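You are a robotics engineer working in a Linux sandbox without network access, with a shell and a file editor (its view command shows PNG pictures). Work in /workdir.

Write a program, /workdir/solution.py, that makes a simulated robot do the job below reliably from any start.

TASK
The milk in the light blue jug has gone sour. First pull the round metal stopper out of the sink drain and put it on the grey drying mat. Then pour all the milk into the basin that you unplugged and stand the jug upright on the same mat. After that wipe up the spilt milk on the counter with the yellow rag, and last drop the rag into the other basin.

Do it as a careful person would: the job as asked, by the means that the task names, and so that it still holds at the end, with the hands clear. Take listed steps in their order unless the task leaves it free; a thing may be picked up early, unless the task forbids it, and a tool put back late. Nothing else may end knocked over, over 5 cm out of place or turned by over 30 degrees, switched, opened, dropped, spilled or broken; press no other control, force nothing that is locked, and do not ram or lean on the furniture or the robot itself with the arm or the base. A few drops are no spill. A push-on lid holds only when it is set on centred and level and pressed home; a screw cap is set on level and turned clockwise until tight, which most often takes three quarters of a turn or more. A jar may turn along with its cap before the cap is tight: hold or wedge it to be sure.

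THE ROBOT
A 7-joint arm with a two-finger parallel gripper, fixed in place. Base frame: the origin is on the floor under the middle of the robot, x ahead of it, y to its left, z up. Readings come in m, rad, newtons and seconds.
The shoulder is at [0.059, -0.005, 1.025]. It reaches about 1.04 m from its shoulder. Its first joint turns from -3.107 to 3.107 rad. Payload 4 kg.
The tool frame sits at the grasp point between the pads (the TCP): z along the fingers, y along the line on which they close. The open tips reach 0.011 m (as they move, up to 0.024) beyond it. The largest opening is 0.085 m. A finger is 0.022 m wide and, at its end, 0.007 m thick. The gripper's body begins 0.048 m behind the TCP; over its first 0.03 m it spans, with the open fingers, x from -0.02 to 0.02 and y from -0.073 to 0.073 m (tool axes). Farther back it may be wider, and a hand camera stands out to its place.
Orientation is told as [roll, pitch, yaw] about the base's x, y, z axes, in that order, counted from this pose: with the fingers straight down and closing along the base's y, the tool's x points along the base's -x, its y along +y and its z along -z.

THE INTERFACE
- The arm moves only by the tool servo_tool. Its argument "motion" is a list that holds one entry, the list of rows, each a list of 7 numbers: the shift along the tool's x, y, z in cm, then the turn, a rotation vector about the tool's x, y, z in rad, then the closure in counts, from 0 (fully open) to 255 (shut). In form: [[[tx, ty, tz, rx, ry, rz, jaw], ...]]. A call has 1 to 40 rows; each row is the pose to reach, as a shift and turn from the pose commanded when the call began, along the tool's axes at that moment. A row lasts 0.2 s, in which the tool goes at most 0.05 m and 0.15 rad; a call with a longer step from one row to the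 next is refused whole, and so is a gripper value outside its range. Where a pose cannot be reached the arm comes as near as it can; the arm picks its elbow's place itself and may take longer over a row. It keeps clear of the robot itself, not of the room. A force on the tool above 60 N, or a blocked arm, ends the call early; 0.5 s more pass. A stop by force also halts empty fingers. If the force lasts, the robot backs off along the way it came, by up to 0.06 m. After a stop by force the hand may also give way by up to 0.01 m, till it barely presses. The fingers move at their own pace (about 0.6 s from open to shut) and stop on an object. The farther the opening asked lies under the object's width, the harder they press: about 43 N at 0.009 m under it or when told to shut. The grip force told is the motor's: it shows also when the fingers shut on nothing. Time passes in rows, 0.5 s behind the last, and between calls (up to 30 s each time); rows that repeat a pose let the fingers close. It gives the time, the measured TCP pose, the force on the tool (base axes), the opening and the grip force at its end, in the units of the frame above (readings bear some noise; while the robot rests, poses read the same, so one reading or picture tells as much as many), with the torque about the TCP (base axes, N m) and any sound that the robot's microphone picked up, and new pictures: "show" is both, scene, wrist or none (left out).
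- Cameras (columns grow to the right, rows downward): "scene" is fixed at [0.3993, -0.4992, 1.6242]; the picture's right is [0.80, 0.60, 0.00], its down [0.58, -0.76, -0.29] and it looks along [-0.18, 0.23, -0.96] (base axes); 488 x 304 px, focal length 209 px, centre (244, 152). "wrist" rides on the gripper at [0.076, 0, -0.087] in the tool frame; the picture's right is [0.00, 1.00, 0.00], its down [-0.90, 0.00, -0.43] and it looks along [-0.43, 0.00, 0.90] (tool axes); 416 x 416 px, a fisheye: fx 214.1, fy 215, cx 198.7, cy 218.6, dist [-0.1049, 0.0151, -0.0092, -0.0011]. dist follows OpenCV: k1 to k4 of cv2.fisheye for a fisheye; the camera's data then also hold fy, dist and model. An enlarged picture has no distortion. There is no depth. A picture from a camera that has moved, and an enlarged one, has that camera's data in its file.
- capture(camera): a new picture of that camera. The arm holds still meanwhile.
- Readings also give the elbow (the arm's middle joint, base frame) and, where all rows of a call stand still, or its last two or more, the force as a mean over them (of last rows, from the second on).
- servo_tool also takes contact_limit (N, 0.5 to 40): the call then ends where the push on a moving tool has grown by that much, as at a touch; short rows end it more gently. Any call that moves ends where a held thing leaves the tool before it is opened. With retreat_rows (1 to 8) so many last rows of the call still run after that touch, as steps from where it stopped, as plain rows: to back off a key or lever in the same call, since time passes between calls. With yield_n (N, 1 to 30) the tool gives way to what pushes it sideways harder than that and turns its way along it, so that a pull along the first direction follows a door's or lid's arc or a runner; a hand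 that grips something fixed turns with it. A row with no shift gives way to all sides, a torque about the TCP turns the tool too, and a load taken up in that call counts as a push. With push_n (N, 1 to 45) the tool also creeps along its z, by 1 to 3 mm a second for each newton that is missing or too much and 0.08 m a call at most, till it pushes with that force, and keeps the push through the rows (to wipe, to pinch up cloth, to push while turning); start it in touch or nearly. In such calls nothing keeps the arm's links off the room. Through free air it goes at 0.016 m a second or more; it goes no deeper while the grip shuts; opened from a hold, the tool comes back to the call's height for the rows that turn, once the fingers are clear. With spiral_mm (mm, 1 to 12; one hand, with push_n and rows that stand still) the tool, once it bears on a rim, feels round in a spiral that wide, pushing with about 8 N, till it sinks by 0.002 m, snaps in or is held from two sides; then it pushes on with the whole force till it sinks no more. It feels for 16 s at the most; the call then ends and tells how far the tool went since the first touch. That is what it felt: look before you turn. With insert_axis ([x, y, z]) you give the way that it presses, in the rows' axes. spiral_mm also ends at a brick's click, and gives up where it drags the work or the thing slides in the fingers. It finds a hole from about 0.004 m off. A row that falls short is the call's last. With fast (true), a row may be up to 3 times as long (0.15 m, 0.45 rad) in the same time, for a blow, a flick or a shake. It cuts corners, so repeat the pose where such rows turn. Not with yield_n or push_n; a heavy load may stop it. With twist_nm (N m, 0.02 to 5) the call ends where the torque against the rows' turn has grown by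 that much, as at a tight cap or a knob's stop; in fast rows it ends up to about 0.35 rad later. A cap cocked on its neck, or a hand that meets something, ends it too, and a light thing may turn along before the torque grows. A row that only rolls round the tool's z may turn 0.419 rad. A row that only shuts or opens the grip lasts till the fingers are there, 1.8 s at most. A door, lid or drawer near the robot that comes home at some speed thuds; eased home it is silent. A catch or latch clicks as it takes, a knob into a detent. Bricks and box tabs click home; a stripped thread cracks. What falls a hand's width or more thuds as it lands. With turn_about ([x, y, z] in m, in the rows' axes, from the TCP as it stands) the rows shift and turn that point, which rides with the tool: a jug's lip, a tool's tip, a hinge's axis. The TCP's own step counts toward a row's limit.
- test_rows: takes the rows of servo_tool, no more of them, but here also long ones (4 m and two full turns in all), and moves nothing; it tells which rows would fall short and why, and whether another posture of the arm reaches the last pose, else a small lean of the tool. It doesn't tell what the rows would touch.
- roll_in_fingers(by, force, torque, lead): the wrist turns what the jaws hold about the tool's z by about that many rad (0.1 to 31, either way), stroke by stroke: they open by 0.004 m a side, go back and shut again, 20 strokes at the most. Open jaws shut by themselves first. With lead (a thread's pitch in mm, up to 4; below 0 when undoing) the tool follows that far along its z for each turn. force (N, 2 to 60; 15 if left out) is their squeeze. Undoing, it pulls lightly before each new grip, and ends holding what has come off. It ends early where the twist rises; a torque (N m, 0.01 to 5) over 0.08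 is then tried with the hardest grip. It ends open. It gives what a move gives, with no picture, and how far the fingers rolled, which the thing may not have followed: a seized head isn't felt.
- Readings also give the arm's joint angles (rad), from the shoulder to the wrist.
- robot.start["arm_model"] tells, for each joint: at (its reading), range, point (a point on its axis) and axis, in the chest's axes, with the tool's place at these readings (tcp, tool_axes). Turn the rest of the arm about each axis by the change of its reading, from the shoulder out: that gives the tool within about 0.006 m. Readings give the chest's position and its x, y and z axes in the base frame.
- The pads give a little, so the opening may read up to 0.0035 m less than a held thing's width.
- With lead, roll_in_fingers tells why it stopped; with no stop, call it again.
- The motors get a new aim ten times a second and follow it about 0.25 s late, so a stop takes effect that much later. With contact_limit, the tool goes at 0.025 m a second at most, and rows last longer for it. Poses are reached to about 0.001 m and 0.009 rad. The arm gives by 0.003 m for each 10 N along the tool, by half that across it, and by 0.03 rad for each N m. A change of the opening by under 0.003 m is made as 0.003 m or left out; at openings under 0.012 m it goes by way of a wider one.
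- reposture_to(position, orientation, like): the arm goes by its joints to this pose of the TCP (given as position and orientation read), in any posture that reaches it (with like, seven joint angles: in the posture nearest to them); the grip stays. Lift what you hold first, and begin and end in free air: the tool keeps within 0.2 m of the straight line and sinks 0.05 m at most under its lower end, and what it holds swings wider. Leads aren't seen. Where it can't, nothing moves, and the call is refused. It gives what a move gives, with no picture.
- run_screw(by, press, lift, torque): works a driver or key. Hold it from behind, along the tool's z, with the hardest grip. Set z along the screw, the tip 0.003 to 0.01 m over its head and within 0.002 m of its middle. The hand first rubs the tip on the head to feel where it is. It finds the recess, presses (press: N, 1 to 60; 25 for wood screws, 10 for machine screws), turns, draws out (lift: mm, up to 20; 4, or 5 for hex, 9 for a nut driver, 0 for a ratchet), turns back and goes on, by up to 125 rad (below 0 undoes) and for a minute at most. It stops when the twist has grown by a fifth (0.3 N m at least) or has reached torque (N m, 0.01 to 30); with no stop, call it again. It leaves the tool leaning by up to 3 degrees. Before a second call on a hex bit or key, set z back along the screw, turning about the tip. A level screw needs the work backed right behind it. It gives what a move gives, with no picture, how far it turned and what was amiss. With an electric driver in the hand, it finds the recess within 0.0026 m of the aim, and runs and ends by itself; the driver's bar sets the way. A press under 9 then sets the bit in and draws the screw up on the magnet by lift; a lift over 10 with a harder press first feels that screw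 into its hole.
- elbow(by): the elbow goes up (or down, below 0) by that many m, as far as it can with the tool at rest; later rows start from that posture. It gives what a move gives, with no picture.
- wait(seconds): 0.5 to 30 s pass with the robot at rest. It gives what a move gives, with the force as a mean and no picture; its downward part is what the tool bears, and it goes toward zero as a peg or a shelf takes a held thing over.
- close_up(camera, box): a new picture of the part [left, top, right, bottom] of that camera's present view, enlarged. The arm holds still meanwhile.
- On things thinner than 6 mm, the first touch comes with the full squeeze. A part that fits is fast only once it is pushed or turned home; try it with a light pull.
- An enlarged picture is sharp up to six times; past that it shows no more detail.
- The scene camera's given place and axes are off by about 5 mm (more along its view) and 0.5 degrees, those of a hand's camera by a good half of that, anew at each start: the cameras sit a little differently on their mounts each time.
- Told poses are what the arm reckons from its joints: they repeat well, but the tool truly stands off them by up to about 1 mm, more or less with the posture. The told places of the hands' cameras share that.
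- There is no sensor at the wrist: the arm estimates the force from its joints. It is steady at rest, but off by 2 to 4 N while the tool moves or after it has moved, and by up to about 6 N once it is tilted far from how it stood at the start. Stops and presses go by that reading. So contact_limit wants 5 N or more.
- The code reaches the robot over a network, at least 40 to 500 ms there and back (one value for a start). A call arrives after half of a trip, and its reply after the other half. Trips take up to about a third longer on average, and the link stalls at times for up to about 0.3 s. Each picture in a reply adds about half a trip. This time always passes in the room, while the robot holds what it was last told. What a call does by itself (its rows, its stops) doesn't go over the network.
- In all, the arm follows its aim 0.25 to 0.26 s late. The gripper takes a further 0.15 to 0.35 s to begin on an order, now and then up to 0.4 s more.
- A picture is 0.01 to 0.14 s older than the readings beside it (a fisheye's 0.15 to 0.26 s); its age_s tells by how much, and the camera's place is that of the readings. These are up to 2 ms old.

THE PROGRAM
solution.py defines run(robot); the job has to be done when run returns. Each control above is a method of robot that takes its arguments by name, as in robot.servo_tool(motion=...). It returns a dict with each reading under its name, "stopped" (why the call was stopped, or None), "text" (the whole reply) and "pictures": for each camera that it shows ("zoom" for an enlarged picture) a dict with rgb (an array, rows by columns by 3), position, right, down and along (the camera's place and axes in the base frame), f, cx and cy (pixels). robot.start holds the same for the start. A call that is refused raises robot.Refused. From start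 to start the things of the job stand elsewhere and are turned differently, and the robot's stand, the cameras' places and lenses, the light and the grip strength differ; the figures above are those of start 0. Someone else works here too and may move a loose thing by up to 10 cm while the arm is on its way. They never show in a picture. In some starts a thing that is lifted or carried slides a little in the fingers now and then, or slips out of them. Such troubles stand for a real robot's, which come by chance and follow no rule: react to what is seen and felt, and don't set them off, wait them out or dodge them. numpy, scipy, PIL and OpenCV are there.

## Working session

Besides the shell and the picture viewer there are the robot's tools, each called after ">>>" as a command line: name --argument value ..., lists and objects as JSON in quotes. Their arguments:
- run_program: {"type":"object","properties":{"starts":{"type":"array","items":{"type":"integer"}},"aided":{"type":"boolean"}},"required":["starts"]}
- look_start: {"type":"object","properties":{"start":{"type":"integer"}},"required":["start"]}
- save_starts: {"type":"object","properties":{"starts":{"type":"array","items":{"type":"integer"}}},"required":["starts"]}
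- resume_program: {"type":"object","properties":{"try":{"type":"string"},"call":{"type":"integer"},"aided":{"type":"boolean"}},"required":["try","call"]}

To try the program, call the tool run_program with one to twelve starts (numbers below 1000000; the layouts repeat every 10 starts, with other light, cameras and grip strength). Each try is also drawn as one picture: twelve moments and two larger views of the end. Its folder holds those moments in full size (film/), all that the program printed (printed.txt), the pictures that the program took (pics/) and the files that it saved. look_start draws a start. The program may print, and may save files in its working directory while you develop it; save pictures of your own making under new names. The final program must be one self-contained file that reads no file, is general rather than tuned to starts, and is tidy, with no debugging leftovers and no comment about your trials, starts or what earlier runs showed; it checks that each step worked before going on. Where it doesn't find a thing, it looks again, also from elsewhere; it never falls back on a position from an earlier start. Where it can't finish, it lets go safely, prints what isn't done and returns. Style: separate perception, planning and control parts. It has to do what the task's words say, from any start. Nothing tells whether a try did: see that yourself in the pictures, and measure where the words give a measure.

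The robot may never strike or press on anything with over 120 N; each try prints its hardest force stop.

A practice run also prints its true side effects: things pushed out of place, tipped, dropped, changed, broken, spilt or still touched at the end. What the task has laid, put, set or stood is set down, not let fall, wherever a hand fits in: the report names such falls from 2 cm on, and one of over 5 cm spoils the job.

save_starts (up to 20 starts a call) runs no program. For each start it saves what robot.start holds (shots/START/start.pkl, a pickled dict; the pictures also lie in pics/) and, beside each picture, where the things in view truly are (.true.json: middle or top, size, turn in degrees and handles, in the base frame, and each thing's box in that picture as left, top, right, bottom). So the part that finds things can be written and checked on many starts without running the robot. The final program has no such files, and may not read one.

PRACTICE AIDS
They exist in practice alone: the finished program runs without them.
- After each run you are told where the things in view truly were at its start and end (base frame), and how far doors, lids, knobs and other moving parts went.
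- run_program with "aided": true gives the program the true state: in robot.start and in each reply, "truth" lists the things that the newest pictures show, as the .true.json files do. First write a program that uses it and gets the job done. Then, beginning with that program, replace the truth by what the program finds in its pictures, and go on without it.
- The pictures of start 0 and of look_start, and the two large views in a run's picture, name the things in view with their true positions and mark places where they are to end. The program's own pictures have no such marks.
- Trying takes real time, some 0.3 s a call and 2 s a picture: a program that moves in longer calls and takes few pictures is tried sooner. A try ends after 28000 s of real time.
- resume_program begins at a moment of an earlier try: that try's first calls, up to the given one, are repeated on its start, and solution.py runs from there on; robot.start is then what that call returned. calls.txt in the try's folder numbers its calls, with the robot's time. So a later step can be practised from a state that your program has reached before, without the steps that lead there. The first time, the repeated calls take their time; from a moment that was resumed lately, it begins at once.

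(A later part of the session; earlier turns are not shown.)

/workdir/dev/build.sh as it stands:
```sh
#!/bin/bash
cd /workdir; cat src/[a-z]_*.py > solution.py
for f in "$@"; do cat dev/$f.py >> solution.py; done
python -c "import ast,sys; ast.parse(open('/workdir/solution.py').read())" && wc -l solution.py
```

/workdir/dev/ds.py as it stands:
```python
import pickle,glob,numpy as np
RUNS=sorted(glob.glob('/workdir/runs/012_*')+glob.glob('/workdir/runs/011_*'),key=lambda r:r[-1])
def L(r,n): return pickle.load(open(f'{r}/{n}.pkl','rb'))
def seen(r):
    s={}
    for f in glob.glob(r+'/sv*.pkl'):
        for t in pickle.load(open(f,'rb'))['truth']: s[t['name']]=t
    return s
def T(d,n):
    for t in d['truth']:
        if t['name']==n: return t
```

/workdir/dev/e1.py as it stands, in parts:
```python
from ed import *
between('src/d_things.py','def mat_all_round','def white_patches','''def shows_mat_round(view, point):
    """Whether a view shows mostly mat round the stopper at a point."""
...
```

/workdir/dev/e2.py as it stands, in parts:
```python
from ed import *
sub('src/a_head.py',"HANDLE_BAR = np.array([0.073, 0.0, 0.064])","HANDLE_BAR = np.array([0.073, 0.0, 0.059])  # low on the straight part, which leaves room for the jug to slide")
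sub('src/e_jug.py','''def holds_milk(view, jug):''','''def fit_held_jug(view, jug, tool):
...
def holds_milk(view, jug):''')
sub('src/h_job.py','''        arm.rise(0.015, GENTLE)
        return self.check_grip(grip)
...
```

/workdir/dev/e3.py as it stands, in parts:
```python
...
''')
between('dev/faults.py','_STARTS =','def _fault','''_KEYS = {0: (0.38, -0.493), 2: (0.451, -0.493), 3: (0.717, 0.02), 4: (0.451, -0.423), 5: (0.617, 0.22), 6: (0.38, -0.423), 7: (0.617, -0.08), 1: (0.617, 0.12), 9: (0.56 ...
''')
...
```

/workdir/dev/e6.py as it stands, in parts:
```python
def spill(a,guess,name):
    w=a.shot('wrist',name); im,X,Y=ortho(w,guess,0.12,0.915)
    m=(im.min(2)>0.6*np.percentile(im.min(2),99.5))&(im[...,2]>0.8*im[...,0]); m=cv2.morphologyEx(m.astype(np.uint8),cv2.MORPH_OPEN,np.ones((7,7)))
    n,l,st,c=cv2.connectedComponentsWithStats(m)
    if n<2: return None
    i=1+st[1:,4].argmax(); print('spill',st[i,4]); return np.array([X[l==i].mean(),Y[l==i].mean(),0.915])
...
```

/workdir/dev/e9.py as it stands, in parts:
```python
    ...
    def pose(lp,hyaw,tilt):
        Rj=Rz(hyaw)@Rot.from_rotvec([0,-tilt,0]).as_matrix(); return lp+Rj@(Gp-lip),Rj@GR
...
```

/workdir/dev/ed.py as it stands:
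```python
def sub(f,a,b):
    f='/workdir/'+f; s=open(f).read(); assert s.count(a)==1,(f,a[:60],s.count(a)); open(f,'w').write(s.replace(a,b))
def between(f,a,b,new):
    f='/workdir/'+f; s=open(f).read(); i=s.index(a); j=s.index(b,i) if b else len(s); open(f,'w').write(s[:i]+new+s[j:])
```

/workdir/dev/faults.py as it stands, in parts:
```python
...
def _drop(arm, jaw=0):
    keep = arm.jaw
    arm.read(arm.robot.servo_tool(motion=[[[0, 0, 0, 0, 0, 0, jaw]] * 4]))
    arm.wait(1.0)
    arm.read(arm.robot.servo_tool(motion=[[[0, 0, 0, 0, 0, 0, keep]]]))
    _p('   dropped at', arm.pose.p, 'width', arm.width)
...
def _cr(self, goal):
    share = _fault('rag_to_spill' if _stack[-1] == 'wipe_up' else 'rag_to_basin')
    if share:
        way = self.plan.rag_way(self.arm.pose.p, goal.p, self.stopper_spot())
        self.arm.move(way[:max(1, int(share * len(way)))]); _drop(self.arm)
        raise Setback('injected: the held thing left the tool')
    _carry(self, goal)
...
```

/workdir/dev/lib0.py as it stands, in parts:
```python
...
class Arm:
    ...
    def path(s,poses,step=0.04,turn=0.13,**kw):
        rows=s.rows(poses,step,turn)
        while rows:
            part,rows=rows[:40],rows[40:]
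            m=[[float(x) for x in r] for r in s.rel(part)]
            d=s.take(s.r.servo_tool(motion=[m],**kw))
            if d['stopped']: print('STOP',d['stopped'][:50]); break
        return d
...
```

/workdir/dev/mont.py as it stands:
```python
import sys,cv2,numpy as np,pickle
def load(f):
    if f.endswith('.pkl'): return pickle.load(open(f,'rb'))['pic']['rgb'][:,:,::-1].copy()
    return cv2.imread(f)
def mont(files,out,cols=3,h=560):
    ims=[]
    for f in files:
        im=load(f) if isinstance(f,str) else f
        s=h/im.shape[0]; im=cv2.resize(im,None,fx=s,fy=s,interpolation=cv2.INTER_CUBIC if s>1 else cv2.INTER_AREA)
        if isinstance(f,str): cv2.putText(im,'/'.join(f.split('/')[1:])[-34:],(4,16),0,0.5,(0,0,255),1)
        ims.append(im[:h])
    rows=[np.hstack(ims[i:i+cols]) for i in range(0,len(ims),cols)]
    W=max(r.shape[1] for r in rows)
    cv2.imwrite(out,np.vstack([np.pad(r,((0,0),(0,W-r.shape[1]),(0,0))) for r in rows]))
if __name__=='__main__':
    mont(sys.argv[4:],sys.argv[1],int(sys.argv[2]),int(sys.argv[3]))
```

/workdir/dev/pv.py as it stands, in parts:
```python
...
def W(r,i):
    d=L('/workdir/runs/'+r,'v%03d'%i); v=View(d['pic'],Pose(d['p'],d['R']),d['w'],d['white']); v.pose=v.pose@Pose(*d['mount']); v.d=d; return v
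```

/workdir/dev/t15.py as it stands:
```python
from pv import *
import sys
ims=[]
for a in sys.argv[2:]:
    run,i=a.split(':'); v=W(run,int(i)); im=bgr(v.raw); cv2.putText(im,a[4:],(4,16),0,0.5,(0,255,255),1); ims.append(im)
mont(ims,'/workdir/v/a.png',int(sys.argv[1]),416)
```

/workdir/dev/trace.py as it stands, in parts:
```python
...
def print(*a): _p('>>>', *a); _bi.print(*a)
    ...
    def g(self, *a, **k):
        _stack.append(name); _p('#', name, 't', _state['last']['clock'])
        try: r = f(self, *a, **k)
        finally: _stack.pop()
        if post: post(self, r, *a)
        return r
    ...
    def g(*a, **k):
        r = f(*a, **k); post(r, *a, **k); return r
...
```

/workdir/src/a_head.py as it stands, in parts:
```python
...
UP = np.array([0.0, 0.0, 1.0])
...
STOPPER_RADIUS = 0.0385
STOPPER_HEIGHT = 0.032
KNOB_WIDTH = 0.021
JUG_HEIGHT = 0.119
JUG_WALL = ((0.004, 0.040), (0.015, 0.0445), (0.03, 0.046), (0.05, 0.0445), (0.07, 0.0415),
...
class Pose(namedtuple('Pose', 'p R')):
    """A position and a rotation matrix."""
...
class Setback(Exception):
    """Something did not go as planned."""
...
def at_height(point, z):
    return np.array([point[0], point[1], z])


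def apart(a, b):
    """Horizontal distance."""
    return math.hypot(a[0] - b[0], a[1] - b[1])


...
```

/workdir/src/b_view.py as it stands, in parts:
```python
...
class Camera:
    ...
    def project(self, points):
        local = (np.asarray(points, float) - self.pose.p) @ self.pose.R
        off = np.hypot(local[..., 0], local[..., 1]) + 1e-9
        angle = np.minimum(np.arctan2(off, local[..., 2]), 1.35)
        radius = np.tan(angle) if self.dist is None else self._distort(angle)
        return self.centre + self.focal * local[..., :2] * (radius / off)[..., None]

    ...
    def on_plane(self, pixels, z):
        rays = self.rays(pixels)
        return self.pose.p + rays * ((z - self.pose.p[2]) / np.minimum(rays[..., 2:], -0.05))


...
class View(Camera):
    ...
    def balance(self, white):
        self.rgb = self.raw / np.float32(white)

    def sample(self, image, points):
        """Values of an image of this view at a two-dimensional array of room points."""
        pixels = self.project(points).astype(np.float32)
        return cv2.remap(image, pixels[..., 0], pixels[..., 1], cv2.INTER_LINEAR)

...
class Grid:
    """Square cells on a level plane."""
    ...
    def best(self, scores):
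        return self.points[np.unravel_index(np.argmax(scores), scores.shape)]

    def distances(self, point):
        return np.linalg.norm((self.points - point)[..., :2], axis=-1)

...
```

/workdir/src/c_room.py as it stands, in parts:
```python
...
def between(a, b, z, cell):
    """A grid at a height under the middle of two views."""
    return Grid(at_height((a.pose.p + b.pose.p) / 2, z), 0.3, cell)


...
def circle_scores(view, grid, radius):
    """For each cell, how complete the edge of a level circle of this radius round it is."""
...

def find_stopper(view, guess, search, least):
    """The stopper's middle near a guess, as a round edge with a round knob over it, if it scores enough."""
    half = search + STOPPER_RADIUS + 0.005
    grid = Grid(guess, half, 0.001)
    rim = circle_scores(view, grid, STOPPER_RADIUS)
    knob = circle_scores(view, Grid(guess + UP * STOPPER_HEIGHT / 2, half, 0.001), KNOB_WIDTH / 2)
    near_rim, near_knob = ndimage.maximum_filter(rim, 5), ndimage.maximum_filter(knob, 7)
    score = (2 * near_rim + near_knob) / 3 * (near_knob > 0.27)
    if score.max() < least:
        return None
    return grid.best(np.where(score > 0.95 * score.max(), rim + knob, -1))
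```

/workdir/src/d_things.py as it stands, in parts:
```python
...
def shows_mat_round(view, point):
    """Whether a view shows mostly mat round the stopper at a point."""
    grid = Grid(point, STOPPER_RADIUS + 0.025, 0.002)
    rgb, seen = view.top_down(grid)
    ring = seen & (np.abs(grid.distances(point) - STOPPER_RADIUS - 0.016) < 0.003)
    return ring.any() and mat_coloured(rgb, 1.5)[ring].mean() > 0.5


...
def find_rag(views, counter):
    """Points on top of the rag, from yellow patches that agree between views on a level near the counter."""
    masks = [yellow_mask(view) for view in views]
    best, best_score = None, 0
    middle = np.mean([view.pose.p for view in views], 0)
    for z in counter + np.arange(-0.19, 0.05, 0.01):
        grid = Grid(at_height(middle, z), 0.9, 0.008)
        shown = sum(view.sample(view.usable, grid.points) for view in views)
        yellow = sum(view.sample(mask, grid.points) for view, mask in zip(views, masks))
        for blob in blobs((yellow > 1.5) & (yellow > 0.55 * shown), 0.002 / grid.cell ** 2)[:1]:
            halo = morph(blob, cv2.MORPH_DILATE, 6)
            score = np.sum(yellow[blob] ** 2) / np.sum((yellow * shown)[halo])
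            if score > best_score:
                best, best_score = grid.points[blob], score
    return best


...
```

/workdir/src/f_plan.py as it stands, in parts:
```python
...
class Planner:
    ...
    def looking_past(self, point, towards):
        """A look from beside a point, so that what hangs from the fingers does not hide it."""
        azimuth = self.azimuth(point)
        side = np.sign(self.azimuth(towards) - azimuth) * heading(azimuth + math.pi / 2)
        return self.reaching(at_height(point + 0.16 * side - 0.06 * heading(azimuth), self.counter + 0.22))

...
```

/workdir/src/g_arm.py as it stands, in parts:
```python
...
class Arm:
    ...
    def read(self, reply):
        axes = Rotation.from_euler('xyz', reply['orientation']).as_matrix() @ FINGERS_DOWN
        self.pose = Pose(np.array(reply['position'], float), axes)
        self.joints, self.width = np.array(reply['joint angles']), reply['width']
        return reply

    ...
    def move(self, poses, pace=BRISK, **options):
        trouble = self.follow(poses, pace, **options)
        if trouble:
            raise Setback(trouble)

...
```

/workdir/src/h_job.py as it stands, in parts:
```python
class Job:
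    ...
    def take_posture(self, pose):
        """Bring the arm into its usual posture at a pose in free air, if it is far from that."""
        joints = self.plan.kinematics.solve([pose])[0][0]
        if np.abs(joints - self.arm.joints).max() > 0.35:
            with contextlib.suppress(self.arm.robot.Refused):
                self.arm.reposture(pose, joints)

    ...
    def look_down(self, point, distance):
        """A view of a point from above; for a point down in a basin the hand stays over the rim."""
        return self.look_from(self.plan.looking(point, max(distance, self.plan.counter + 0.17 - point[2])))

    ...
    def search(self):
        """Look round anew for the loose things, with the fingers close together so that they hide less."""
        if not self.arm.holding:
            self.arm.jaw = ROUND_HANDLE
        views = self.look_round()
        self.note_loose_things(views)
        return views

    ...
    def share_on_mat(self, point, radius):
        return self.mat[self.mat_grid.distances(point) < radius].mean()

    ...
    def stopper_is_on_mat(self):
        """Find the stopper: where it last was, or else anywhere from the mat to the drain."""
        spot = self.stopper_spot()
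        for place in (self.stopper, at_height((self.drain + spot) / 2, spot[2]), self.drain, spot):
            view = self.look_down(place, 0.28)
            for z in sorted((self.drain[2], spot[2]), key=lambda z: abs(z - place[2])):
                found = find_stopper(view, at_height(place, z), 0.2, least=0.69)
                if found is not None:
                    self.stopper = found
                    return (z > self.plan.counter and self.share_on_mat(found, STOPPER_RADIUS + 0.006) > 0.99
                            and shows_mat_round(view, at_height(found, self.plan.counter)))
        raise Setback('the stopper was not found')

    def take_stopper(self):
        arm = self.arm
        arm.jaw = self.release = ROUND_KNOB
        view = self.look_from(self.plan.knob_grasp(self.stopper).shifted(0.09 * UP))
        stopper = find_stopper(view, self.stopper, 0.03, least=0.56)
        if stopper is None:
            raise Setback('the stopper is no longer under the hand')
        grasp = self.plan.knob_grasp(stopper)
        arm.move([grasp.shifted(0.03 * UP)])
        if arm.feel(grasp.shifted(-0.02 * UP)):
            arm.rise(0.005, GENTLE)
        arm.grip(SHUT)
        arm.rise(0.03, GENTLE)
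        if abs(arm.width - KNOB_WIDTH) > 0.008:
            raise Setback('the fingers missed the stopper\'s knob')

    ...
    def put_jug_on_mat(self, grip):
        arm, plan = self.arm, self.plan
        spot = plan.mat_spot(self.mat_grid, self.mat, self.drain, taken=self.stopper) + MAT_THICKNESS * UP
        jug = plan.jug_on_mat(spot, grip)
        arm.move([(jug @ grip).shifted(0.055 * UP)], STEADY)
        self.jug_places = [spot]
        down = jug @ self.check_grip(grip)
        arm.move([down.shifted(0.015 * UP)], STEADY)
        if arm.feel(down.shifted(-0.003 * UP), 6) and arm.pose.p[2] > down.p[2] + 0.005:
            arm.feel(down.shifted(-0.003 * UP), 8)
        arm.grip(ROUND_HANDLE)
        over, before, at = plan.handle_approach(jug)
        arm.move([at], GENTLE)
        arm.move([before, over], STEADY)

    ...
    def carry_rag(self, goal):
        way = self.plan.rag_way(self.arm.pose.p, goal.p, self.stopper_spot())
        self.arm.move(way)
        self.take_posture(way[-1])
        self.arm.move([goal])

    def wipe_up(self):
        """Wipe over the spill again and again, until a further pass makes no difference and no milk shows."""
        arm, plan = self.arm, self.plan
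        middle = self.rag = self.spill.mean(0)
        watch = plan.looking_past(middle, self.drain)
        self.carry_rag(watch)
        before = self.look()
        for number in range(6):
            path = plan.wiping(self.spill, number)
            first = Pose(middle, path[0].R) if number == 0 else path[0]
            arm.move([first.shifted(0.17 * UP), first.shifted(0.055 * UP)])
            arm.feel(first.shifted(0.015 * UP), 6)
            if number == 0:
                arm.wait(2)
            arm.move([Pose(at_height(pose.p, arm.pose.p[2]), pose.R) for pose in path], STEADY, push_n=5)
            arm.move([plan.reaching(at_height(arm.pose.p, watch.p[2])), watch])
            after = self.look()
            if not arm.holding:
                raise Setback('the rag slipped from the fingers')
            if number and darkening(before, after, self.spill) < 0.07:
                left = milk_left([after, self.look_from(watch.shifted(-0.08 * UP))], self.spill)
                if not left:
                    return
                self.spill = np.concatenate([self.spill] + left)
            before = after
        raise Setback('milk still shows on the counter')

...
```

```bash
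cd /workdir/dev; cat > e4.py <<'E'
from ed import *
sub('src/d_things.py','''        shown = sum(view.sample(view.usable, grid.points) for view in views)
        yellow = sum(view.sample(mask, grid.points) for view, mask in zip(views, masks))
''','''        shown = yellow = 0
        for view, mask in zip(views, masks):
            steep = grid.distances(view.pose.p) * (counter - z) < 0.11 * (view.pose.p[2] - z)  # sees into a basin
            shown = shown + steep * view.sample(view.usable, grid.points)
            yellow = yellow + steep * view.sample(mask, grid.points)
''')
sub('src/h_job.py','''        self.arm.move(way)
        self.take_posture(way[-1])
        self.arm.move([goal])
''','''        try:
            self.arm.move(way)
            self.take_posture(way[-1])
            self.arm.move([goal])
        finally:
            self.rag = at_height(self.arm.pose.p, self.plan.counter)
''')
sub('src/h_job.py','''        middle = self.rag = self.spill.mean(0)
        watch = plan.looking_past(middle, self.drain)
        self.carry_rag(watch)
''','''        middle = self.spill.mean(0)
        watch = plan.looking_past(middle, self.drain)
        self.carry_rag(watch)
        self.rag = middle
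''')
sub('src/h_job.py','''        self.jug_places = [spot]
''','''        self.jug_places.insert(0, spot)
''')
E
python e4.py
cat > t27.py <<'E'
from pv import *
import os,itertools as it
for run in sorted(glob.glob('/workdir/runs/019_*')+glob.glob('/workdir/runs/02[01]_*')):
    r=os.path.basename(run); log=open(run+'/log.txt').read().split('\n'); looks=[]; out=[]
    white=None
    for l in log:
        if l.startswith('   look'): looks.append(int(l.split()[1]))
        if l.startswith('#') and 'note_loose' not in l: looks=[]
        if l.startswith('  find_rag'):
            ids=looks[:7] if looks[0]==1 else looks[-2:] if len(looks)==2 else [i for i in looks if W(r,i).d['p'][2]>1.2 and np.hypot(W(r,i).d['p'][0]-0.059,W(r,i).d['p'][1])>0.42]
            vs=[W(r,i) for i in ids]; ref=W(r,12).d
            for v in vs:
                if v.d['stage'][-1]=='find_things': v.pose=v.pose@Pose(*ref['mount']); v.balance(ref['white'])
            t=[t['centre'] for v in vs for t in v.d['truth'] if t['name']=='yellow rag']
            f=find_rag(vs,0.915)
            out.append('%d:%s'%(len(vs),'None'+('!' if t else '') if f is None else '%.0f/%.0f'%(apart(f.mean(0),t[0])*1000,(f[0,2]-t[0][2])*1000) if t else 'FALSE'))
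            if len(looks)==2: looks=[]
    print(r,' '.join(out))
v=W('021_start43',14)
for z in (0.739,0.749,0.759,0.769):
    print(z,[ (least,find_stopper(v,np.array([0.72,0.02,z]),0.2,least)) for least in (0.69,0.6)])
E
time python t27.py 2>&1 | grep -v Warn
```

```text
019_start40 7:8/0 10:7/-10 2:4/10 2:2/-13
019_start41 7:5/-10 10:6/-10 2:1/0 2:6/5
019_start42 7:10/-10 10:8/-10 2:5/0 2:11/-2
019_start43 7:11/-10 10:14/-10 2:6/0 2:2/-16
019_start44 7:7/0 10:8/0 2:6/0 2:2/-1
019_start45 7:21/-10 10:3/-10 2:2/0 2:3/-5
019_start46 7:2/0 10:3/-10 2:2/0 2:5/0
019_start47 7:4/0 10:4/0 2:3/0 2:8/7
019_start48 7:4/0 10:4/-10 2:1/0 2:7/4
019_start49 7:6/0 10:7/0 2:3/0 2:1/-5
020_start40 7:8/0 10:8/-10 2:5/10 2:4/-4
020_start41 7:6/-10 10:7/-10 2:3/0 2:5/7
020_start42 7:8/-10 10:7/-10 2:4/0 2:4/-3
020_start43 7:9/-10 10:12/-10 9:11/-10 7:14/-10 10:14/-10 9:15/-10 7:14/-10 10:14/-10
020_start47 7:5/0 10:4/0 2:3/0 2:None! 9:18/5 2:6/5 2:6/0
020_start48 7:5/0 10:6/-10 2:0/0 2:None! 2:None! 9:23/-10 2:None! 2:20/10 2:7/6
021_start40 7:7/0 10:6/-10 2:5/10 2:None! 9:5/0 2:3/10 2:10/-6
021_start42 7:11/-10 10:11/0 9:12/-10 2:10/0 2:14/-2 2:9/-1
021_start43 7:11/-10
021_start45 7:20/-10 10:4/0 2:2/10 2:None! 2:None! 9:13/5 2:None! 7:15/5 2:None! 10:13/5
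021_start49 7:7/0 10:7/0 2:3/0 2:20/7 2:10/-4
0.739 [(0.69, None), (0.6, array([0.711, 0.021, 0.739]))]
0.749 [(0.69, None), (0.6, array([0.722, 0.101, 0.749]))]
0.759 [(0.69, None), (0.6, array([0.72 , 0.098, 0.759]))]
0.769 [(0.69, None), (0.6, None)]
real	2m3.894s
user	2m2.711s
sys	0m2.192s
```

```bash
cd /workdir/dev; cat > t28.py <<'E'
from pv import *
import os
def scores(view, guess, search):
    half = search + STOPPER_RADIUS + 0.005
    grid = Grid(guess, half, 0.001)
    rim = circle_scores(view, grid, STOPPER_RADIUS)
    knob = circle_scores(view, Grid(guess + UP * STOPPER_HEIGHT / 2, half, 0.001), KNOB_WIDTH / 2)
    near_rim, near_knob = ndimage.maximum_filter(rim, 5), ndimage.maximum_filter(knob, 7)
    return grid,(2 * near_rim + near_knob) / 3 * (near_knob > 0.27),near_rim,near_knob
for run in sorted(glob.glob('/workdir/runs/019_*')+glob.glob('/workdir/runs/021_*')+glob.glob('/workdir/runs/017_start3[07]')):
    r=os.path.basename(run); out=[]; n=0
    for f in sorted(glob.glob(run+'/v*.pkl')):
        d=pickle.load(open(f,'rb'))
        if d['stage'][-1]!='stopper_is_on_mat': continue
        n+=1
        if n>5: break
        v=W(r,int(f[-7:-4])); T_={t['name']:np.array(t['centre']) for t in d['truth']}
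        st=T_.get('sink stopper'); dr=T_.get('washing-up sink')
        s=[]
        for z in (0.742,0.761,0.935):
            c=v.on_plane(np.array([199.,190.]),z); g,sc,rim,knob=scores(v,c,0.2)
            own=np.zeros(sc.shape,bool)
            if st is not None:
                sp=v.on_plane(v.project(st),z); own=g.distances(sp)<0.015
                if abs(st[2]-z)<0.01 and own.any(): s.append('TRUE %.2f(%.2f %.2f)'%(sc[own].max(),rim[own].max(),knob[own].max()))
            dd=np.zeros(sc.shape,bool) if dr is None else g.distances(v.on_plane(v.project(at_height(dr,0.74)),z))<0.025
            a=sc[dd&~own].max() if (dd&~own).any() else 0; b=sc[~dd&~own].max()
            if a>0.5: s.append('drain%.2f@%.2f'%(a,z))
            if b>0.5: s.append('else%.2f@%.2f'%(b,z))
        out.append(' '.join(s))
    print(r[-11:],' | '.join(out))
E
time python t28.py 2>&1 | grep -v Warn
```

```text
017_start30 TRUE 0.80(0.95 0.49) | drain0.54@0.74 drain0.63@0.76 | drain0.61@0.74 drain0.64@0.76 | drain0.57@0.74 drain0.62@0.76 | drain0.54@0.74 drain0.59@0.76
017_start37 TRUE 0.81(0.96 0.50) | drain0.60@0.74 drain0.63@0.76 | drain0.59@0.74 drain0.62@0.76 | TRUE 0.71(0.85 0.55) | TRUE 0.67(0.78 0.45)
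019_start40 TRUE 0.82(0.93 0.59) | TRUE 0.77(0.83 0.64)
019_start41 TRUE 0.82(0.95 0.54) | TRUE 0.76(0.92 0.44)
019_start42 TRUE 0.78(0.96 0.40) | TRUE 0.80(0.91 0.59)
019_start43 TRUE 0.76(0.97 0.42) | TRUE 0.71(0.82 0.48)
019_start44 TRUE 0.80(0.91 0.57) | TRUE 0.80(0.88 0.62)
019_start45 TRUE 0.80(0.96 0.48) | TRUE 0.80(0.92 0.58)
019_start46 TRUE 0.84(0.96 0.60) | TRUE 0.71(0.78 0.57)
019_start47 TRUE 0.79(0.91 0.57) | TRUE 0.73(0.81 0.57)
019_start48 TRUE 0.82(0.96 0.55) | TRUE 0.82(0.94 0.59)
019_start49 TRUE 0.76(0.87 0.54) | TRUE 0.77(0.85 0.64)
021_start40 TRUE 0.81(0.94 0.56) |  | TRUE 0.43(0.40 0.48) | TRUE 0.77(0.85 0.63)
021_start42 TRUE 0.76(0.96 0.37) | TRUE 0.77(0.85 0.61)
021_start43 TRUE 0.78(0.96 0.43) |  | TRUE 0.58(0.67 0.41) drain0.51@0.76 | drain0.64@0.74 TRUE 0.65(0.74 0.49) drain0.56@0.76 | 
021_start45 TRUE 0.81(0.96 0.51) | TRUE 0.78(0.91 0.52)
021_start49 TRUE 0.77(0.88 0.56) | TRUE 0.75(0.84 0.57)
real	0m20.561s
user	0m19.994s
sys	0m1.094s
```

```bash
cd /workdir/dev; cat > e5.py <<'E'
from ed import *
between('src/c_room.py','def find_stopper(view','','''def find_stopper(view, guess, search, least=0.55, apart_from=None):
    """The stopper's middle near a guess, as a round edge with a round knob over it, if it scores enough."""
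    half = search + STOPPER_RADIUS + 0.005
    grid = Grid(guess, half, 0.001)
    rim = circle_scores(view, grid, STOPPER_RADIUS)
    knob = circle_scores(view, Grid(guess + UP * STOPPER_HEIGHT / 2, half, 0.001), KNOB_WIDTH / 2)
    near_rim, near_knob = ndimage.maximum_filter(rim, 5), ndimage.maximum_filter(knob, 7)
    score = (2 * near_rim + near_knob) / 3 * (near_knob > 0.27)
    if apart_from is not None:
        score *= grid.distances(view.on_plane(view.project(apart_from), guess[2])) > 0.03
    if score.max() < least:
        return None
    return grid.best(np.where(score > 0.95 * score.max(), rim + knob, -1))


def find_stopper_anywhere(view, near, drain, top):
    """The stopper up at a top level, on the basin's floor, or in the drain, whose strainer looks rather like it."""
    for z in (top, drain[2] + STOPPER_SEAT):
        found = find_stopper(view, at_height(near, z), 0.2, apart_from=drain)
        if found is not None:
            return found
    return find_stopper(view, drain, 0.02, least=0.69)


''')
sub('src/a_head.py','STOPPER_HEIGHT = 0.032\n','STOPPER_HEIGHT = 0.032\nSTOPPER_SEAT = 0.019  # how deep it sits in the drain\n')
between('src/h_job.py','''        for place in (self.stopper, at_height((self.drain + spot)''','''        raise Setback('the stopper was not found')''','''        for place in (self.stopper, at_height((self.drain + spot) / 2, spot[2]), self.drain, spot):
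            view = self.look_down(place, 0.28)
            found = find_stopper_anywhere(view, place, self.drain, spot[2])
            if found is not None:
                self.stopper = found
                return (self.share_on_mat(found, STOPPER_RADIUS + 0.006) > 0.99
                        and shows_mat_round(view, at_height(found, self.plan.counter)))
''')
sub('src/h_job.py','find_stopper(view, self.stopper, 0.03, least=0.56)','find_stopper(view, self.stopper, 0.03, least=0.5)')
E
python e5.py
cat > t29.py <<'E'
from pv import *
import os
for run in sorted(glob.glob('/workdir/runs/01[789]_*')+glob.glob('/workdir/runs/02[01]_*')):
    r=os.path.basename(run); out=[]; n=0
    log=open(run+'/log.txt').read(); import re
    m=re.search(r'counter (\S+) .*drains \[(.*?)\]',log)
    if not m: continue
    dr=np.array(m.group(2).split(),float); top=float(m.group(1))+0.02
    for f in sorted(glob.glob(run+'/v*.pkl')):
        d=pickle.load(open(f,'rb'))
        if d['stage'][-1] not in ('stopper_is_on_mat','take_stopper'): continue
        n+=1
        if n>7: break
        v=W(r,int(f[-7:-4])); T_={t['name']:np.array(t['centre']) for t in d['truth']}
        st=T_.get('sink stopper')
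        if d['stage'][-1]=='take_stopper':
            if st is None or apart(st,d['p'])>0.05: continue
            ok=[l for l in (0.5,0.55,0.6,0.65,0.7,0.75) if find_stopper(v,dr if st[2]<0.8 else st,0.03,l) is not None]
            out.append('close%.2f'%max(ok+[0])); continue
        near=v.on_plane(np.array([199.,190.]),0.74 if d['p'][2]<1.0 else top)
        fd=find_stopper_anywhere(v,near,dr,top)
        out.append('-' if fd is None else 'FALSE' if st is None else '%.0f/%.0f'%(apart(fd,st)*1000,(fd[2]-st[2])*1000)+('' if fd[2]<0.9 else 'M' if shows_mat_round(v,at_height(fd,top-0.02)) else 'x'))
    print(r,' '.join(out))
E
time python t29.py 2>&1 | grep -v Warn
```

```text
017_start30 3/5 close0.75 - - -
017_start31 2/-2 close0.65 1/-0M
017_start32 2/-2 1/-2 close0.70 1/0M
017_start33 3/0 4/0 1/0 close0.70 3/-0M
017_start34 1/-0 close0.70 2/1M
017_start35 2/6 close0.75 1/-1M
017_start36 1/-1 close0.75 2/1M
017_start37 5/8 close0.75 - - 4/0x close0.60 0/-1M
017_start38 2/-4 close0.70 3/-1M
017_start39 3/-3 close0.65 3/-0M
018_start30 0/6 close0.70 1/2M
018_start31 3/-2 close0.65 1/-0M
018_start35 5/9 close0.75 2/-1M
018_start36 2/-0 close0.75 3/0M
018_start37 4/9 close0.75 1/-0M
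018_start38 3/-3 close0.70 3/-1M
018_start39 3/-3 close0.65 3/-0M
019_start40 1/6 close0.70 5/2M
019_start41 0/-3 close0.70 4/-0M
019_start42 3/-1 close0.70 4/1M
019_start43 5/-3 close0.70 3/-1M
019_start44 2/-1 close0.70 3/1M
019_start45 9/10 close0.75 4/0M
019_start46 4/-2 close0.70 3/-1M
019_start47 4/2 close0.75 5/1M
019_start48 3/-1 close0.70 5/1M
019_start49 1/-4 close0.70 2/-2M
020_start40 2/7 close0.75 5/2M
020_start41 4/-2 close0.75 3/-0M
020_start42 2/-3 close0.70 2/-1M
020_start43 4/-3 close0.70 2/-1M
020_start47 3/2 close0.70 5/1M - - 4/1M
020_start48 2/-1 close0.70 6/1M
021_start40 2/6 close0.70 - 7/6 close0.70 3/2M
021_start42 3/-1 close0.70 4/1M
021_start43 3/-3 close0.65 - 5/-3 3/-3 - -
021_start45 5/8 close0.75 4/-0M
021_start49 1/-4 close0.70 2/-2M
real	0m26.332s
user	0m24.369s
sys	0m2.177s
```

```bash
cd /workdir/dev; python - <<'E'
from ed import *
sub('dev/faults.py',"""        self.arm.move(way[:max(1, int(share * len(way)))]); _drop(self.arm)
""","""        self.arm.move(way[:max(1, int(share * len(way)))]); _drop(self.arm); self.rag = at_height(way[min(len(way) - 1, int(share * len(way)) + 3)].p, self.plan.counter)
""")
E
cat > table.py <<'E'
_TABLE = {
 3: [('stopper_basin', (0.04, 0.08)), ('jug_lift',), ('rag_to_basin', 0.3)],
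 5: [('stopper_basin', (0.16, 0.03)), ('rag_to_basin', 0.85)],
 6: [('stopper_basin', (0.2, 0.25)), ('jug_mat',), ('rag_to_spill', 0.5)],
}
E
./build.sh trace table faults
```

```text
1645 solution.py
```

>>> run_program --starts '[43,45,46]' --aided true

```text
start 43: the program ran to its end; ended at 164 s after 91 calls; force stops 0; side effects: sink stopper was let fall 4 cm into its place; picture: runs/022_start43/film.png
truly, at the start (base frame, m): sink stopper middle [0.717, 0.02, 0.742], turned 0.0 degrees; drying mat middle [0.705, 0.581, 0.917], turned -1.0 degrees; milk jug middle [0.312, 0.562, 0.975], turned 1.0 degrees; washing-up sink middle [0.717, 0.02, 0.811], turned 0.0 degrees; yellow rag middle [0.624, -0.176, 0.915], its own corners [[0.543, -0.204, 0.884], [0.698, -0.206, 0.881], [0.704, -0.147, 0.896], [0.548, -0.144, 0.894]], 47% lying open; disposer sink middle [0.717, -0.375, 0.824], turned 0.0 degrees
truly, at the end (base frame, m): sink stopper middle [0.716, 0.099, 0.761], turned -1.0 degrees; drying mat middle [0.705, 0.581, 0.917], turned -1.0 degrees; milk jug middle [0.312, 0.562, 0.975], turned 1.0 degrees; washing-up sink middle [0.717, 0.02, 0.811], turned 0.0 degrees; yellow rag middle [0.624, -0.176, 0.915], its own corners [[0.543, -0.204, 0.884], [0.698, -0.206, 0.881], [0.704, -0.147, 0.896], [0.548, -0.144, 0.894]], 47% lying open; disposer sink middle [0.717, -0.375, 0.824], turned 0.0 degrees
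truly, parts that move: faucet spout turns from -45 (shut) to 45 (open) degrees: 33 at the start, 33 to 33 on the way, 33 at the end; faucet lever turns from 0 (shut) to 28 (open) degrees: -0 at the start, -0 to -0 on the way, -0 at the end; faucet mixer turns from -40 (shut) to 40 (open) degrees: 30 at the start, 30 to 30 on the way, 30 at the end
Setback: injected: the held thing left the tool
Setback: the stopper is no longer under the hand
Setback: the stopper is no longer under the hand
Setback: the stopper is no longer under the hand
Setback: the stopper is no longer under the hand
Not done: put the stopper on the mat; pour the milk away and stand the jug on the mat; wipe up the spilt milk; drop the rag into the other basin.

start 45: the program ran to its end; ended at 490 s after 284 calls; force stops 0; side effects: none; picture: runs/022_start45/film.png
truly, at the start (base frame, m): sink stopper middle [0.617, 0.22, 0.742], turned 0.0 degrees; drying mat middle [0.699, 0.715, 0.917], turned -1.0 degrees; milk jug middle [0.224, 0.686, 0.975], turned -141.0 degrees; washing-up sink middle [0.617, 0.22, 0.811], turned 0.0 degrees; yellow rag middle [0.524, 0.024, 0.915], its own corners [[0.443, -0.004, 0.884], [0.598, -0.006, 0.881], [0.604, 0.053, 0.896], [0.448, 0.056, 0.894]], 47% lying open; disposer sink middle [0.617, -0.175, 0.824], turned 0.0 degrees
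truly, at the end (base frame, m): sink stopper middle [0.537, 0.55, 0.935], turned 9.0 degrees; drying mat middle [0.699, 0.715, 0.917], turned -1.0 degrees; milk jug middle [0.675, 0.545, 0.979], turned -89.0 degrees; washing-up sink middle [0.617, 0.22, 0.811], turned 0.0 degrees; yellow rag middle [0.514, -0.102, 0.757], its own corners [[0.538, -0.122, 0.748], [0.567, -0.083, 0.748], [0.543, -0.162, 0.748], [0.503, -0.159, 0.748]], 44% lying open; disposer sink middle [0.617, -0.175, 0.824], turned 0.0 degrees; loofah scrubber middle [0.64, 0.026, 0.938]; faucet lever middle [0.833, 0.025, 1.063], turned to -0.0 degrees (shut 0.0, open 28.0); faucet spout middle [0.824, 0.015, 1.008], turned to 33.0 degrees (shut -45.0, open 45.0)
truly, parts that move: faucet lever turns from 0 (shut) to 28 (open) degrees: -0 at the start, -0 to -0 on the way, -0 at the end; faucet spout turns from -45 (shut) to 45 (open) degrees: 33 at the start, 33 to 33 on the way, 33 at the end; faucet mixer turns from -40 (shut) to 40 (open) degrees: 30 at the start, 30 to 30 on the way, 30 at the end; hand soap pump slides from 0 (shut) to 13 (open) mm: -0 at the start, -0 to -0 on the way, -0 at the end; narrow drawer slides from 0 (shut) to 420 (open) mm: 0 at the start, 0 to 0 on the way, 0 at the end; disposer plate turns from 0 (shut) to 360 (open) degrees: 0 at the start, 0 to 0 on the way, 0 at the end
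Setback: injected: the held thing left the tool
Setback: injected: the held thing left the tool
Setback: the rag was not found
All steps are done.

start 46: the program ran to its end; ended at 596 s after 298 calls; force stops 0; side effects: none; picture: runs/022_start46/film.png
truly, at the start (base frame, m): sink stopper middle [0.38, -0.422, 0.742], turned -45.0 degrees; drying mat middle [0.762, -0.104, 0.917], turned -46.0 degrees; milk jug middle [0.405, 0.192, 0.975], turned 47.0 degrees; washing-up sink middle [0.38, -0.422, 0.811], turned -45.0 degrees; yellow rag middle [0.176, -0.495, 0.915], its own corners [[0.098, -0.457, 0.884], [0.207, -0.569, 0.881], [0.253, -0.531, 0.896], [0.145, -0.419, 0.894]], 47% lying open; disposer sink middle [0.101, -0.701, 0.824], turned -45.0 degrees; loofah scrubber middle [0.259, -0.576, 0.938]
truly, at the end (base frame, m): sink stopper middle [0.529, -0.094, 0.935], turned 8.0 degrees; drying mat middle [0.762, -0.104, 0.917], turned -46.0 degrees; milk jug middle [0.616, -0.21, 0.979], turned -144.0 degrees; washing-up sink middle [0.38, -0.422, 0.811], turned -45.0 degrees; yellow rag middle [0.094, -0.58, 0.761], its own corners [[0.078, -0.576, 0.751], [0.039, -0.551, 0.748], [0.112, -0.601, 0.747], [0.158, -0.634, 0.748]], 46% lying open; disposer sink middle [0.101, -0.701, 0.824], turned -45.0 degrees; loofah scrubber middle [0.259, -0.576, 0.938]; faucet lever middle [0.395, -0.712, 1.063], turned to -0.0 degrees (shut 0.0, open 28.0)
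truly, parts that move: faucet lever turns from 0 (shut) to 28 (open) degrees: -0 at the start, -0 to -0 on the way, -0 at the end; faucet spout turns from -45 (shut) to 45 (open) degrees: 33 at the start, 33 to 33 on the way, 33 at the end; faucet mixer turns from -40 (shut) to 40 (open) degrees: 30 at the start, 30 to 30 on the way, 30 at the end; disposer plate turns from 0 (shut) to 360 (open) degrees: 0 at the start, 0 to 0 on the way, 0 at the end; narrow drawer slides from 0 (shut) to 420 (open) mm: 0 at the start, 0 to 0 on the way, 0 at the end
Setback: stopped in row 8: the held thing left the tool; the commanded pose is now the measured one
Setback: injected: the jug has swung
Setback: injected: the held thing left the tool
Setback: the fingers missed the rag
All steps are done.
```

```bash
cd /workdir/dev; awk '/FAULT/,0' ../runs/022_start43/log.txt | sed -n 8,32p | cut -c1-130; echo; awk "/FAULT \('stopper/,0" ../runs/022_start46/log.txt | head -14 | cut -c1-190; awk "/FAULT \('rag_to/,0" ../runs/022_start45/log.txt | grep -v "^    mv" | tr '\n' ';' | cut -c1-700; echo;  awk "/FAULT \('rag_to/,0" ../runs/022_start46/log.txt | head -24 | cut -c1-130; python t15.py 3 022_start43:14 022_start43:15 022_start43:16
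```

```text
# stopper_is_on_mat t 100.8
    mv  [0.3657, 0.2745, 1.2192] F [-0.5, 1.2, 2.5] w 0.0489 q [0.57, 0.2, -0.22, 1.09, 0.06, 1.76, -0.04] 
    mv  [0.4552, 0.3509, 1.0905] F [1.1, 0.2, 0.9] w 0.0489 q [0.55, 0.23, -0.22, 1.56, 0.08, 0.93, -0.07] 
   look 12
  find_stopper None
  find_stopper None
  find_stopper None
    mv  [0.4422, 0.15, 1.2181] F [1.2, 2.8, 1.8] w 0.0489 q [0.31, 0.19, -0.07, 1.09, 0.01, 1.76, -0.0] 
    mv  [0.5291, 0.1863, 1.0951] F [-0.4, 2.7, -0.6] w 0.0489 q [0.31, 0.18, -0.09, 1.58, 0.03, 0.98, -0.02] 
   look 13
  find_stopper None
  find_stopper [0.718  0.1036 0.7587]
  stopper False [0.718  0.1036 0.7587] true [0.716, 0.099, 0.761]
# take_stopper t 114.3
    mv  [0.4658, 0.0628, 1.2201] F [1.4, 1.9, 1.0] w 0.0489 q [0.16, 0.19, 0.02, 1.08, -0.0, 1.77, 0.01] 
    mv  [0.7167, 0.1046, 0.8724] F [-2.0, 2.5, 1.9] w 0.0489 q [0.18, 0.78, 0.04, 1.32, -0.05, 0.73, 0.04] 
   look 14
  find_stopper None
>>> Setback: the stopper is no longer under the hand
# get_clear t 121.7
    grip 110  [0.7166, 0.1046, 0.8724] F [-1.8, 2.2, 2.2] w 0.0489 g 0.0 
    mv  [0.6975, 0.1009, 1.1096] F [-0.3, -0.8, -0.9] w 0.0489 q [0.18, 0.59, 0.05, 0.88, -0.04, 1.35, 0.02] 
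# stopper_is_on_mat t 126.0
    mv  [0.5927, 0.0842, 0.9579] F [-0.3, 1.7, -1.4] w 0.0489 q [0.17, 0.36, 0.02, 1.81, -0.03, 0.53, 0.03] 
   look 15

!!! FAULT ('stopper_basin', (0.2, 0.25))
    mv  [0.5008, -0.2988, 0.9538] F [5.9, 9.0, 20.6] w 0.0 q [-0.13, 0.45, 0.55, 1.7, -0.16, 0.74, -0.24] stopped in row 8: the held thing left the tool; the commanded pose is 
>>> Setback: stopped in row 8: the held thing left the tool; the commanded pose is now the measured one
# get_clear t 83.6
    grip 110  [0.5006, -0.2992, 0.9531] F [-0.5, 0.3, -0.3] w 0.0484 g 0.1 
    mv  [0.4857, -0.2872, 1.0945] F [0.0, 0.0, -1.0] w 0.0484 q [-0.07, 0.31, 0.6, 1.42, -0.05, 1.18, -0.31] 
# stopper_is_on_mat t 87.8
    mv  [0.4623, -0.0823, 1.2201] F [-2.3, 0.9, 0.1] w 0.0484 q [0.06, 0.19, 0.36, 1.1, -0.07, 1.77, 0.07] 
    mv  [0.473, -0.0832, 1.118] F [-1.3, -0.9, 1.0] w 0.0484 q [0.08, 0.16, 0.34, 1.47, -0.06, 1.39, 0.06] 
   look 12
  find_stopper None
  find_stopper None
  find_stopper None
    mv  [0.4078, -0.2273, 1.1187] F [-1.0, 0.7, 0.3] w 0.0484 q [-0.17, 0.16, 0.51, 1.47, -0.09, 1.42, 0.09] 
!!! FAULT ('rag_to_basin', 0.85);   dropped at [0.4903 0.0553 1.1342] width 0.0;>>> Setback: injected: the held thing left the tool;# get_clear t 380.9;    grip 0  [0.4903, 0.0553, 1.1342] F [-0.7, 0.2, 2.2] w 0.0853 g 0.2 ;# drop_rag t 382.3;# rag_is_in_basin t 382.3;   look 46;   look 47;  find_rag None true [0.523, 0.104, 0.76];  rag False [ 0.5179 -0.0956  0.9153];# take_rag t 390.9;   look 48;   look 49;  find_rag None true [0.523, 0.104, 0.76];   look 50;   look 51;   look 52;   look 53;   look 54;   look 55;   look 56;   look 57;   look 58;# note_loose_things t 428.5;  find_rag (array([0.5425, 0.1072, 0.7453]), 47) true [0.523, 0.104, 0.76];  jugs [array([0.624 , 0.4999, 0.9153]), arr

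!!! FAULT ('rag_to_spill', 0.5)
    mv  [0.3242, -0.2109, 1.1343] F [-0.5, 0.3, -0.8] w 0.0084 q [-0.46, 0.15, 0.26, 1.42, -0.03, 1.7, 0.04] 
   dropped at [ 0.3239 -0.2121  1.1342] width 0.0
>>> Setback: injected: the held thing left the tool
# get_clear t 442.5
    grip 0  [0.3239, -0.2121, 1.1342] F [-0.7, -0.2, 0.1] w 0.0852 g 0.2 
# take_rag t 444.1
    mv  [0.3734, -0.1346, 1.1073] F [-1.4, 1.6, 0.3] w 0.0852 q [-0.3, 0.16, 0.13, 1.49, -0.01, 1.62, 0.02] 
   look 50
    mv  [0.4005, -0.0025, 1.108] F [-0.7, 1.5, 0.8] w 0.0852 q [-0.06, 0.16, -0.06, 1.49, 0.0, 1.61, -0.0] 
   look 51
  find_rag (array([ 0.3537, -0.315 ,  0.7943]), 44) true [0.382, -0.314, 0.753]
    mv  [0.3403, -0.2986, 1.2218] F [-0.9, 0.1, -1.1] w 0.0852 q [-0.57, 0.18, 0.32, 1.1, -0.06, 1.77, 0.05] 
    mv  [0.3543, -0.3146, 1.0334] F [-0.7, -0.4, -1.8] w 0.0852 q [-0.46, 0.33, 0.51, 1.54, -0.17, 1.33, -1.25] 
   look 52
    mv  [0.3533, -0.3154, 0.8543] F [-1.5, 0.7, -0.1] w 0.0852 q [-0.52, 0.55, 0.44, 1.85, -0.31, 0.81, -1.13] 
    mv {'contact_limit': 8} [0.3546, -0.3148, 0.7843] F [-0.5, 1.0, 0.1] w 0.0852 q [-0.59, 0.68, 0.35, 1.92, -0.38, 0.61, -1.07] 
    grip 255 {'rows': 8, 'push_n': 8} [0.3551, -0.3152, 0.7719] F [-0.8, 1.1, 7.8] w 0.0 g 22.5 
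    mv  [0.3541, -0.3148, 0.799] F [0.0, 2.1, 0.9] w 0.0 q [-0.57, 0.64, 0.37, 1.91, -0.37, 0.64, -1.08] 
    mv  [0.3549, -0.3157, 1.0341] F [-2.0, 0.6, -1.2] w 0.0 q [-0.45, 0.32, 0.52, 1.55, -0.16, 1.31, -1.26] 
>>> Setback: the fingers missed the rag
# get_clear t 473.8
    grip 0  [0.3553, -0.3153, 1.0341] F [-2.0, 1.0, -1.3] w 0.0852 g 0.1 
    mv  [0.3545, -0.3148, 1.1092] F [-0.3, 0.4, -1.0] w 0.0852 q [-0.45, 0.29, 0.53, 1.35, -0.14, 1.54, -1.28] 
```

View /workdir/v/a.png

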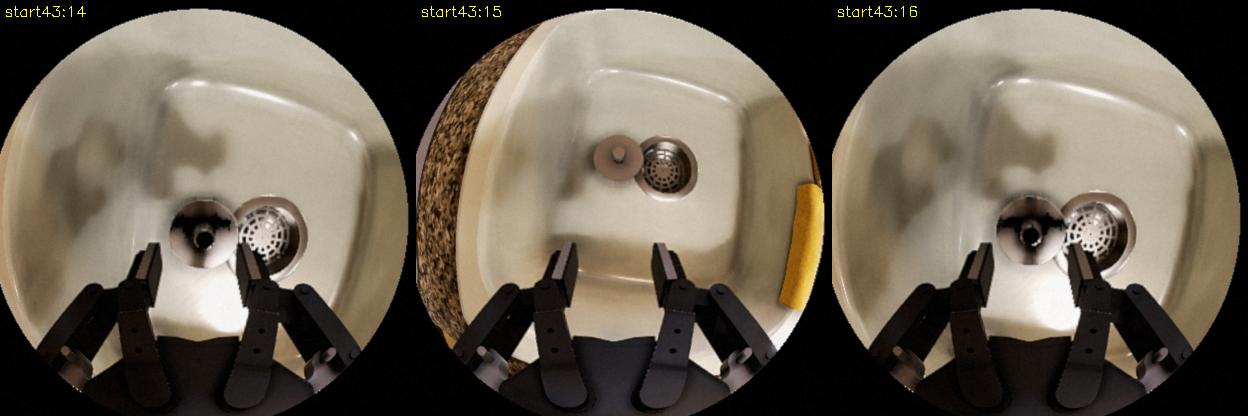

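```bash
cd /workdir/dev; cat > t30.py <<'E'
from pv import *
def scores(view, guess, search):
    half = search + STOPPER_RADIUS + 0.005
    grid = Grid(guess, half, 0.001)
    rim = circle_scores(view, grid, STOPPER_RADIUS)
    knob = circle_scores(view, Grid(guess + UP * STOPPER_HEIGHT / 2, half, 0.001), KNOB_WIDTH / 2)
    near_rim, near_knob = ndimage.maximum_filter(rim, 5), ndimage.maximum_filter(knob, 7)
    return grid,near_rim,near_knob
for r,i in (('022_start43',14),('022_start43',11),('022_start43',15),('017_start37',15),('019_start45',11),('019_start46',12),('019_start43',12)):
    v=W(r,i); st=np.array([t['centre'] for t in v.d['truth'] if t['name']=='sink stopper'][0]); o=[]
    for dz in (-16,-12,-8,-4,0,4,8,12):
        c=v.on_plane(v.project(st),st[2]+dz/1000); g,rim,knob=scores(v,c,0.03); own=g.distances(c)<0.01
        k=np.argmax(np.where(own,rim,-1)); o.append('%d:%.2f/%.2f'%(dz,rim.ravel()[k],knob.ravel()[k]))
    print(r,i,st,' '.join(o))
E
python t30.py
```

```text
022_start43 14 [0.716 0.099 0.761] -16:0.49/0.56 -12:0.54/0.56 -8:0.52/0.56 -4:0.44/0.56 0:0.35/0.57 4:0.41/0.63 8:0.43/0.62 12:0.43/0.61
022_start43 11 [0.717 0.02  0.742] -16:0.58/0.75 -12:0.71/0.76 -8:0.78/0.74 -4:0.77/0.67 0:0.75/0.71 4:0.77/0.68 8:0.79/0.64 12:0.78/0.59
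022_start43 15 [0.716 0.099 0.761] -16:0.69/0.58 -12:0.72/0.59 -8:0.72/0.58 -4:0.71/0.58 0:0.67/0.57 4:0.60/0.56 8:0.56/0.52 12:0.57/0.47
017_start37 15 [0.479 0.252 0.934] -16:0.61/0.62 -12:0.69/0.60 -8:0.71/0.60 -4:0.67/0.58 0:0.63/0.53 4:0.58/0.52 8:0.60/0.46 12:0.60/0.45
019_start45 11 [0.617 0.22  0.742] -16:0.65/0.76 -12:0.79/0.74 -8:0.87/0.75 -4:0.90/0.73 0:0.91/0.71 4:0.89/0.69 8:0.90/0.68 12:0.91/0.67
019_start46 12 [ 0.532 -0.093  0.935] -16:0.82/0.56 -12:0.85/0.57 -8:0.87/0.57 -4:0.85/0.55 0:0.78/0.55 4:0.72/0.51 8:0.73/0.50 12:0.73/0.51
019_start43 12 [0.549 0.393 0.935] -16:0.79/0.55 -12:0.85/0.46 -8:0.87/0.46 -4:0.86/0.46 0:0.82/0.45 4:0.72/0.44 8:0.63/0.43 12:0.60/0.40
```

```bash
cd /workdir/dev; python - <<'E'
from ed import *
sub('src/c_room.py','''    rim = circle_scores(view, grid, STOPPER_RADIUS)
    knob = circle_scores(view, Grid(guess + UP * STOPPER_HEIGHT / 2''','''    rim = circle_scores(view, Grid(guess - UP * STOPPER_HEIGHT / 4, half, 0.001), STOPPER_RADIUS)
    knob = circle_scores(view, Grid(guess + UP * STOPPER_HEIGHT / 2''')
sub('src/h_job.py','0.03, least=0.5)','0.03, least=0.45)')
sub('dev/t28.py','rim = circle_scores(view, grid, STOPPER_RADIUS)','rim = circle_scores(view, Grid(guess - UP * STOPPER_HEIGHT / 4, half, 0.001), STOPPER_RADIUS)')
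sub('dev/t28.py',"glob.glob('/workdir/runs/021_*')","glob.glob('/workdir/runs/02[12]_*')+glob.glob('/workdir/runs/017_start3[2-69]')")
sub('dev/t28.py',"s.append('TRUE %.2f(%.2f %.2f)'%(sc[own].max(),rim[own].max(),knob[own].max()))","s.append('T%.2f'%sc[own].max())")
sub('dev/t28.py',"if a>0.5: s.append('drain%.2f@%.2f'%(a,z))","if a>0.5 and z<0.75: s.append('drain%.2f'%a)")
sub('dev/t29.py',"02[01]_*","02[12]_*")
sub('dev/t29.py',"01[789]_*","01[79]_*")
E
python t28.py 2>&1 | grep -v Warn;  python t29.py 2>&1 | grep -v Warn | cut -c5-
```

```text
017_start30 T0.81 | drain0.53 | drain0.59 | drain0.57 | drain0.54
017_start32 T0.76 | T0.80 | T0.82
017_start33 T0.76 | T0.78 | T0.80 | T0.79
017_start34 T0.80 | T0.79
017_start35 T0.82 | T0.76
017_start36 T0.79 | T0.79
017_start37 T0.82 | drain0.59 | drain0.56 | T0.72 | T0.73
017_start39 T0.82 | T0.77
019_start40 T0.83 | T0.79
019_start41 T0.83 | T0.77
019_start42 T0.78 | T0.81
019_start43 T0.77 | T0.74
019_start44 T0.81 | T0.79
019_start45 T0.81 | T0.81
019_start46 T0.85 | T0.76
019_start47 T0.83 | T0.79
019_start48 T0.83 | T0.82
019_start49 T0.78 | T0.81
021_start40 T0.82 |  | T0.42 | T0.78
021_start42 T0.77 | T0.78
021_start43 T0.79 |  | T0.60 else0.51@0.76 | drain0.61 T0.67 | 
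021_start45 T0.83 | T0.80
021_start49 T0.78 | T0.78
022_start43 T0.77 |  | T0.60 | drain0.54 T0.67 | drain0.54 T0.67
022_start45 T0.82 |  | T0.77 | T0.79
022_start46 T0.85 |  | T0.44 | T0.79
start30 2/5 close0.75 - - -
start31 3/-2 close0.60 2/-0M
start32 2/-2 1/-2 close0.70 1/0M
start33 2/0 4/0 2/0 close0.70 2/-0M
start34 1/-0 close0.70 1/1M
start35 1/6 close0.75 0/-1M
start36 1/-1 close0.70 3/1M
start37 5/8 close0.70 - - 1/0x close0.65 0/-1M
start38 2/-4 close0.65 2/-1M
start39 3/-3 close0.65 3/-0M
start40 1/6 close0.75 5/2M
start41 0/-3 close0.70 2/-0M
start42 3/-1 close0.70 4/1M
start43 5/-3 close0.70 4/-1M
start44 3/-1 close0.60 2/1M
start45 6/10 close0.75 3/0M
start46 3/-2 close0.70 3/-1M
start47 3/2 close0.75 5/1M
start48 3/-1 close0.70 4/1M
start49 1/-4 close0.65 2/-2M
start40 2/6 close0.70 - 5/6 close0.65 3/2M
start42 3/-1 close0.65 4/1M
start43 5/-3 close0.65 - 6/-3 4/-3 - -
start45 5/8 close0.75 3/-0M
start49 1/-4 close0.65 2/-2M
start43 5/-2 close0.70 - 5/-2 close0.00 3/-2 close0.00
start45 5/7 close0.75 - 2/8 close0.75 4/0M
start46 3/-3 close0.70 - 1/-3 close0.00 3/-1M
```

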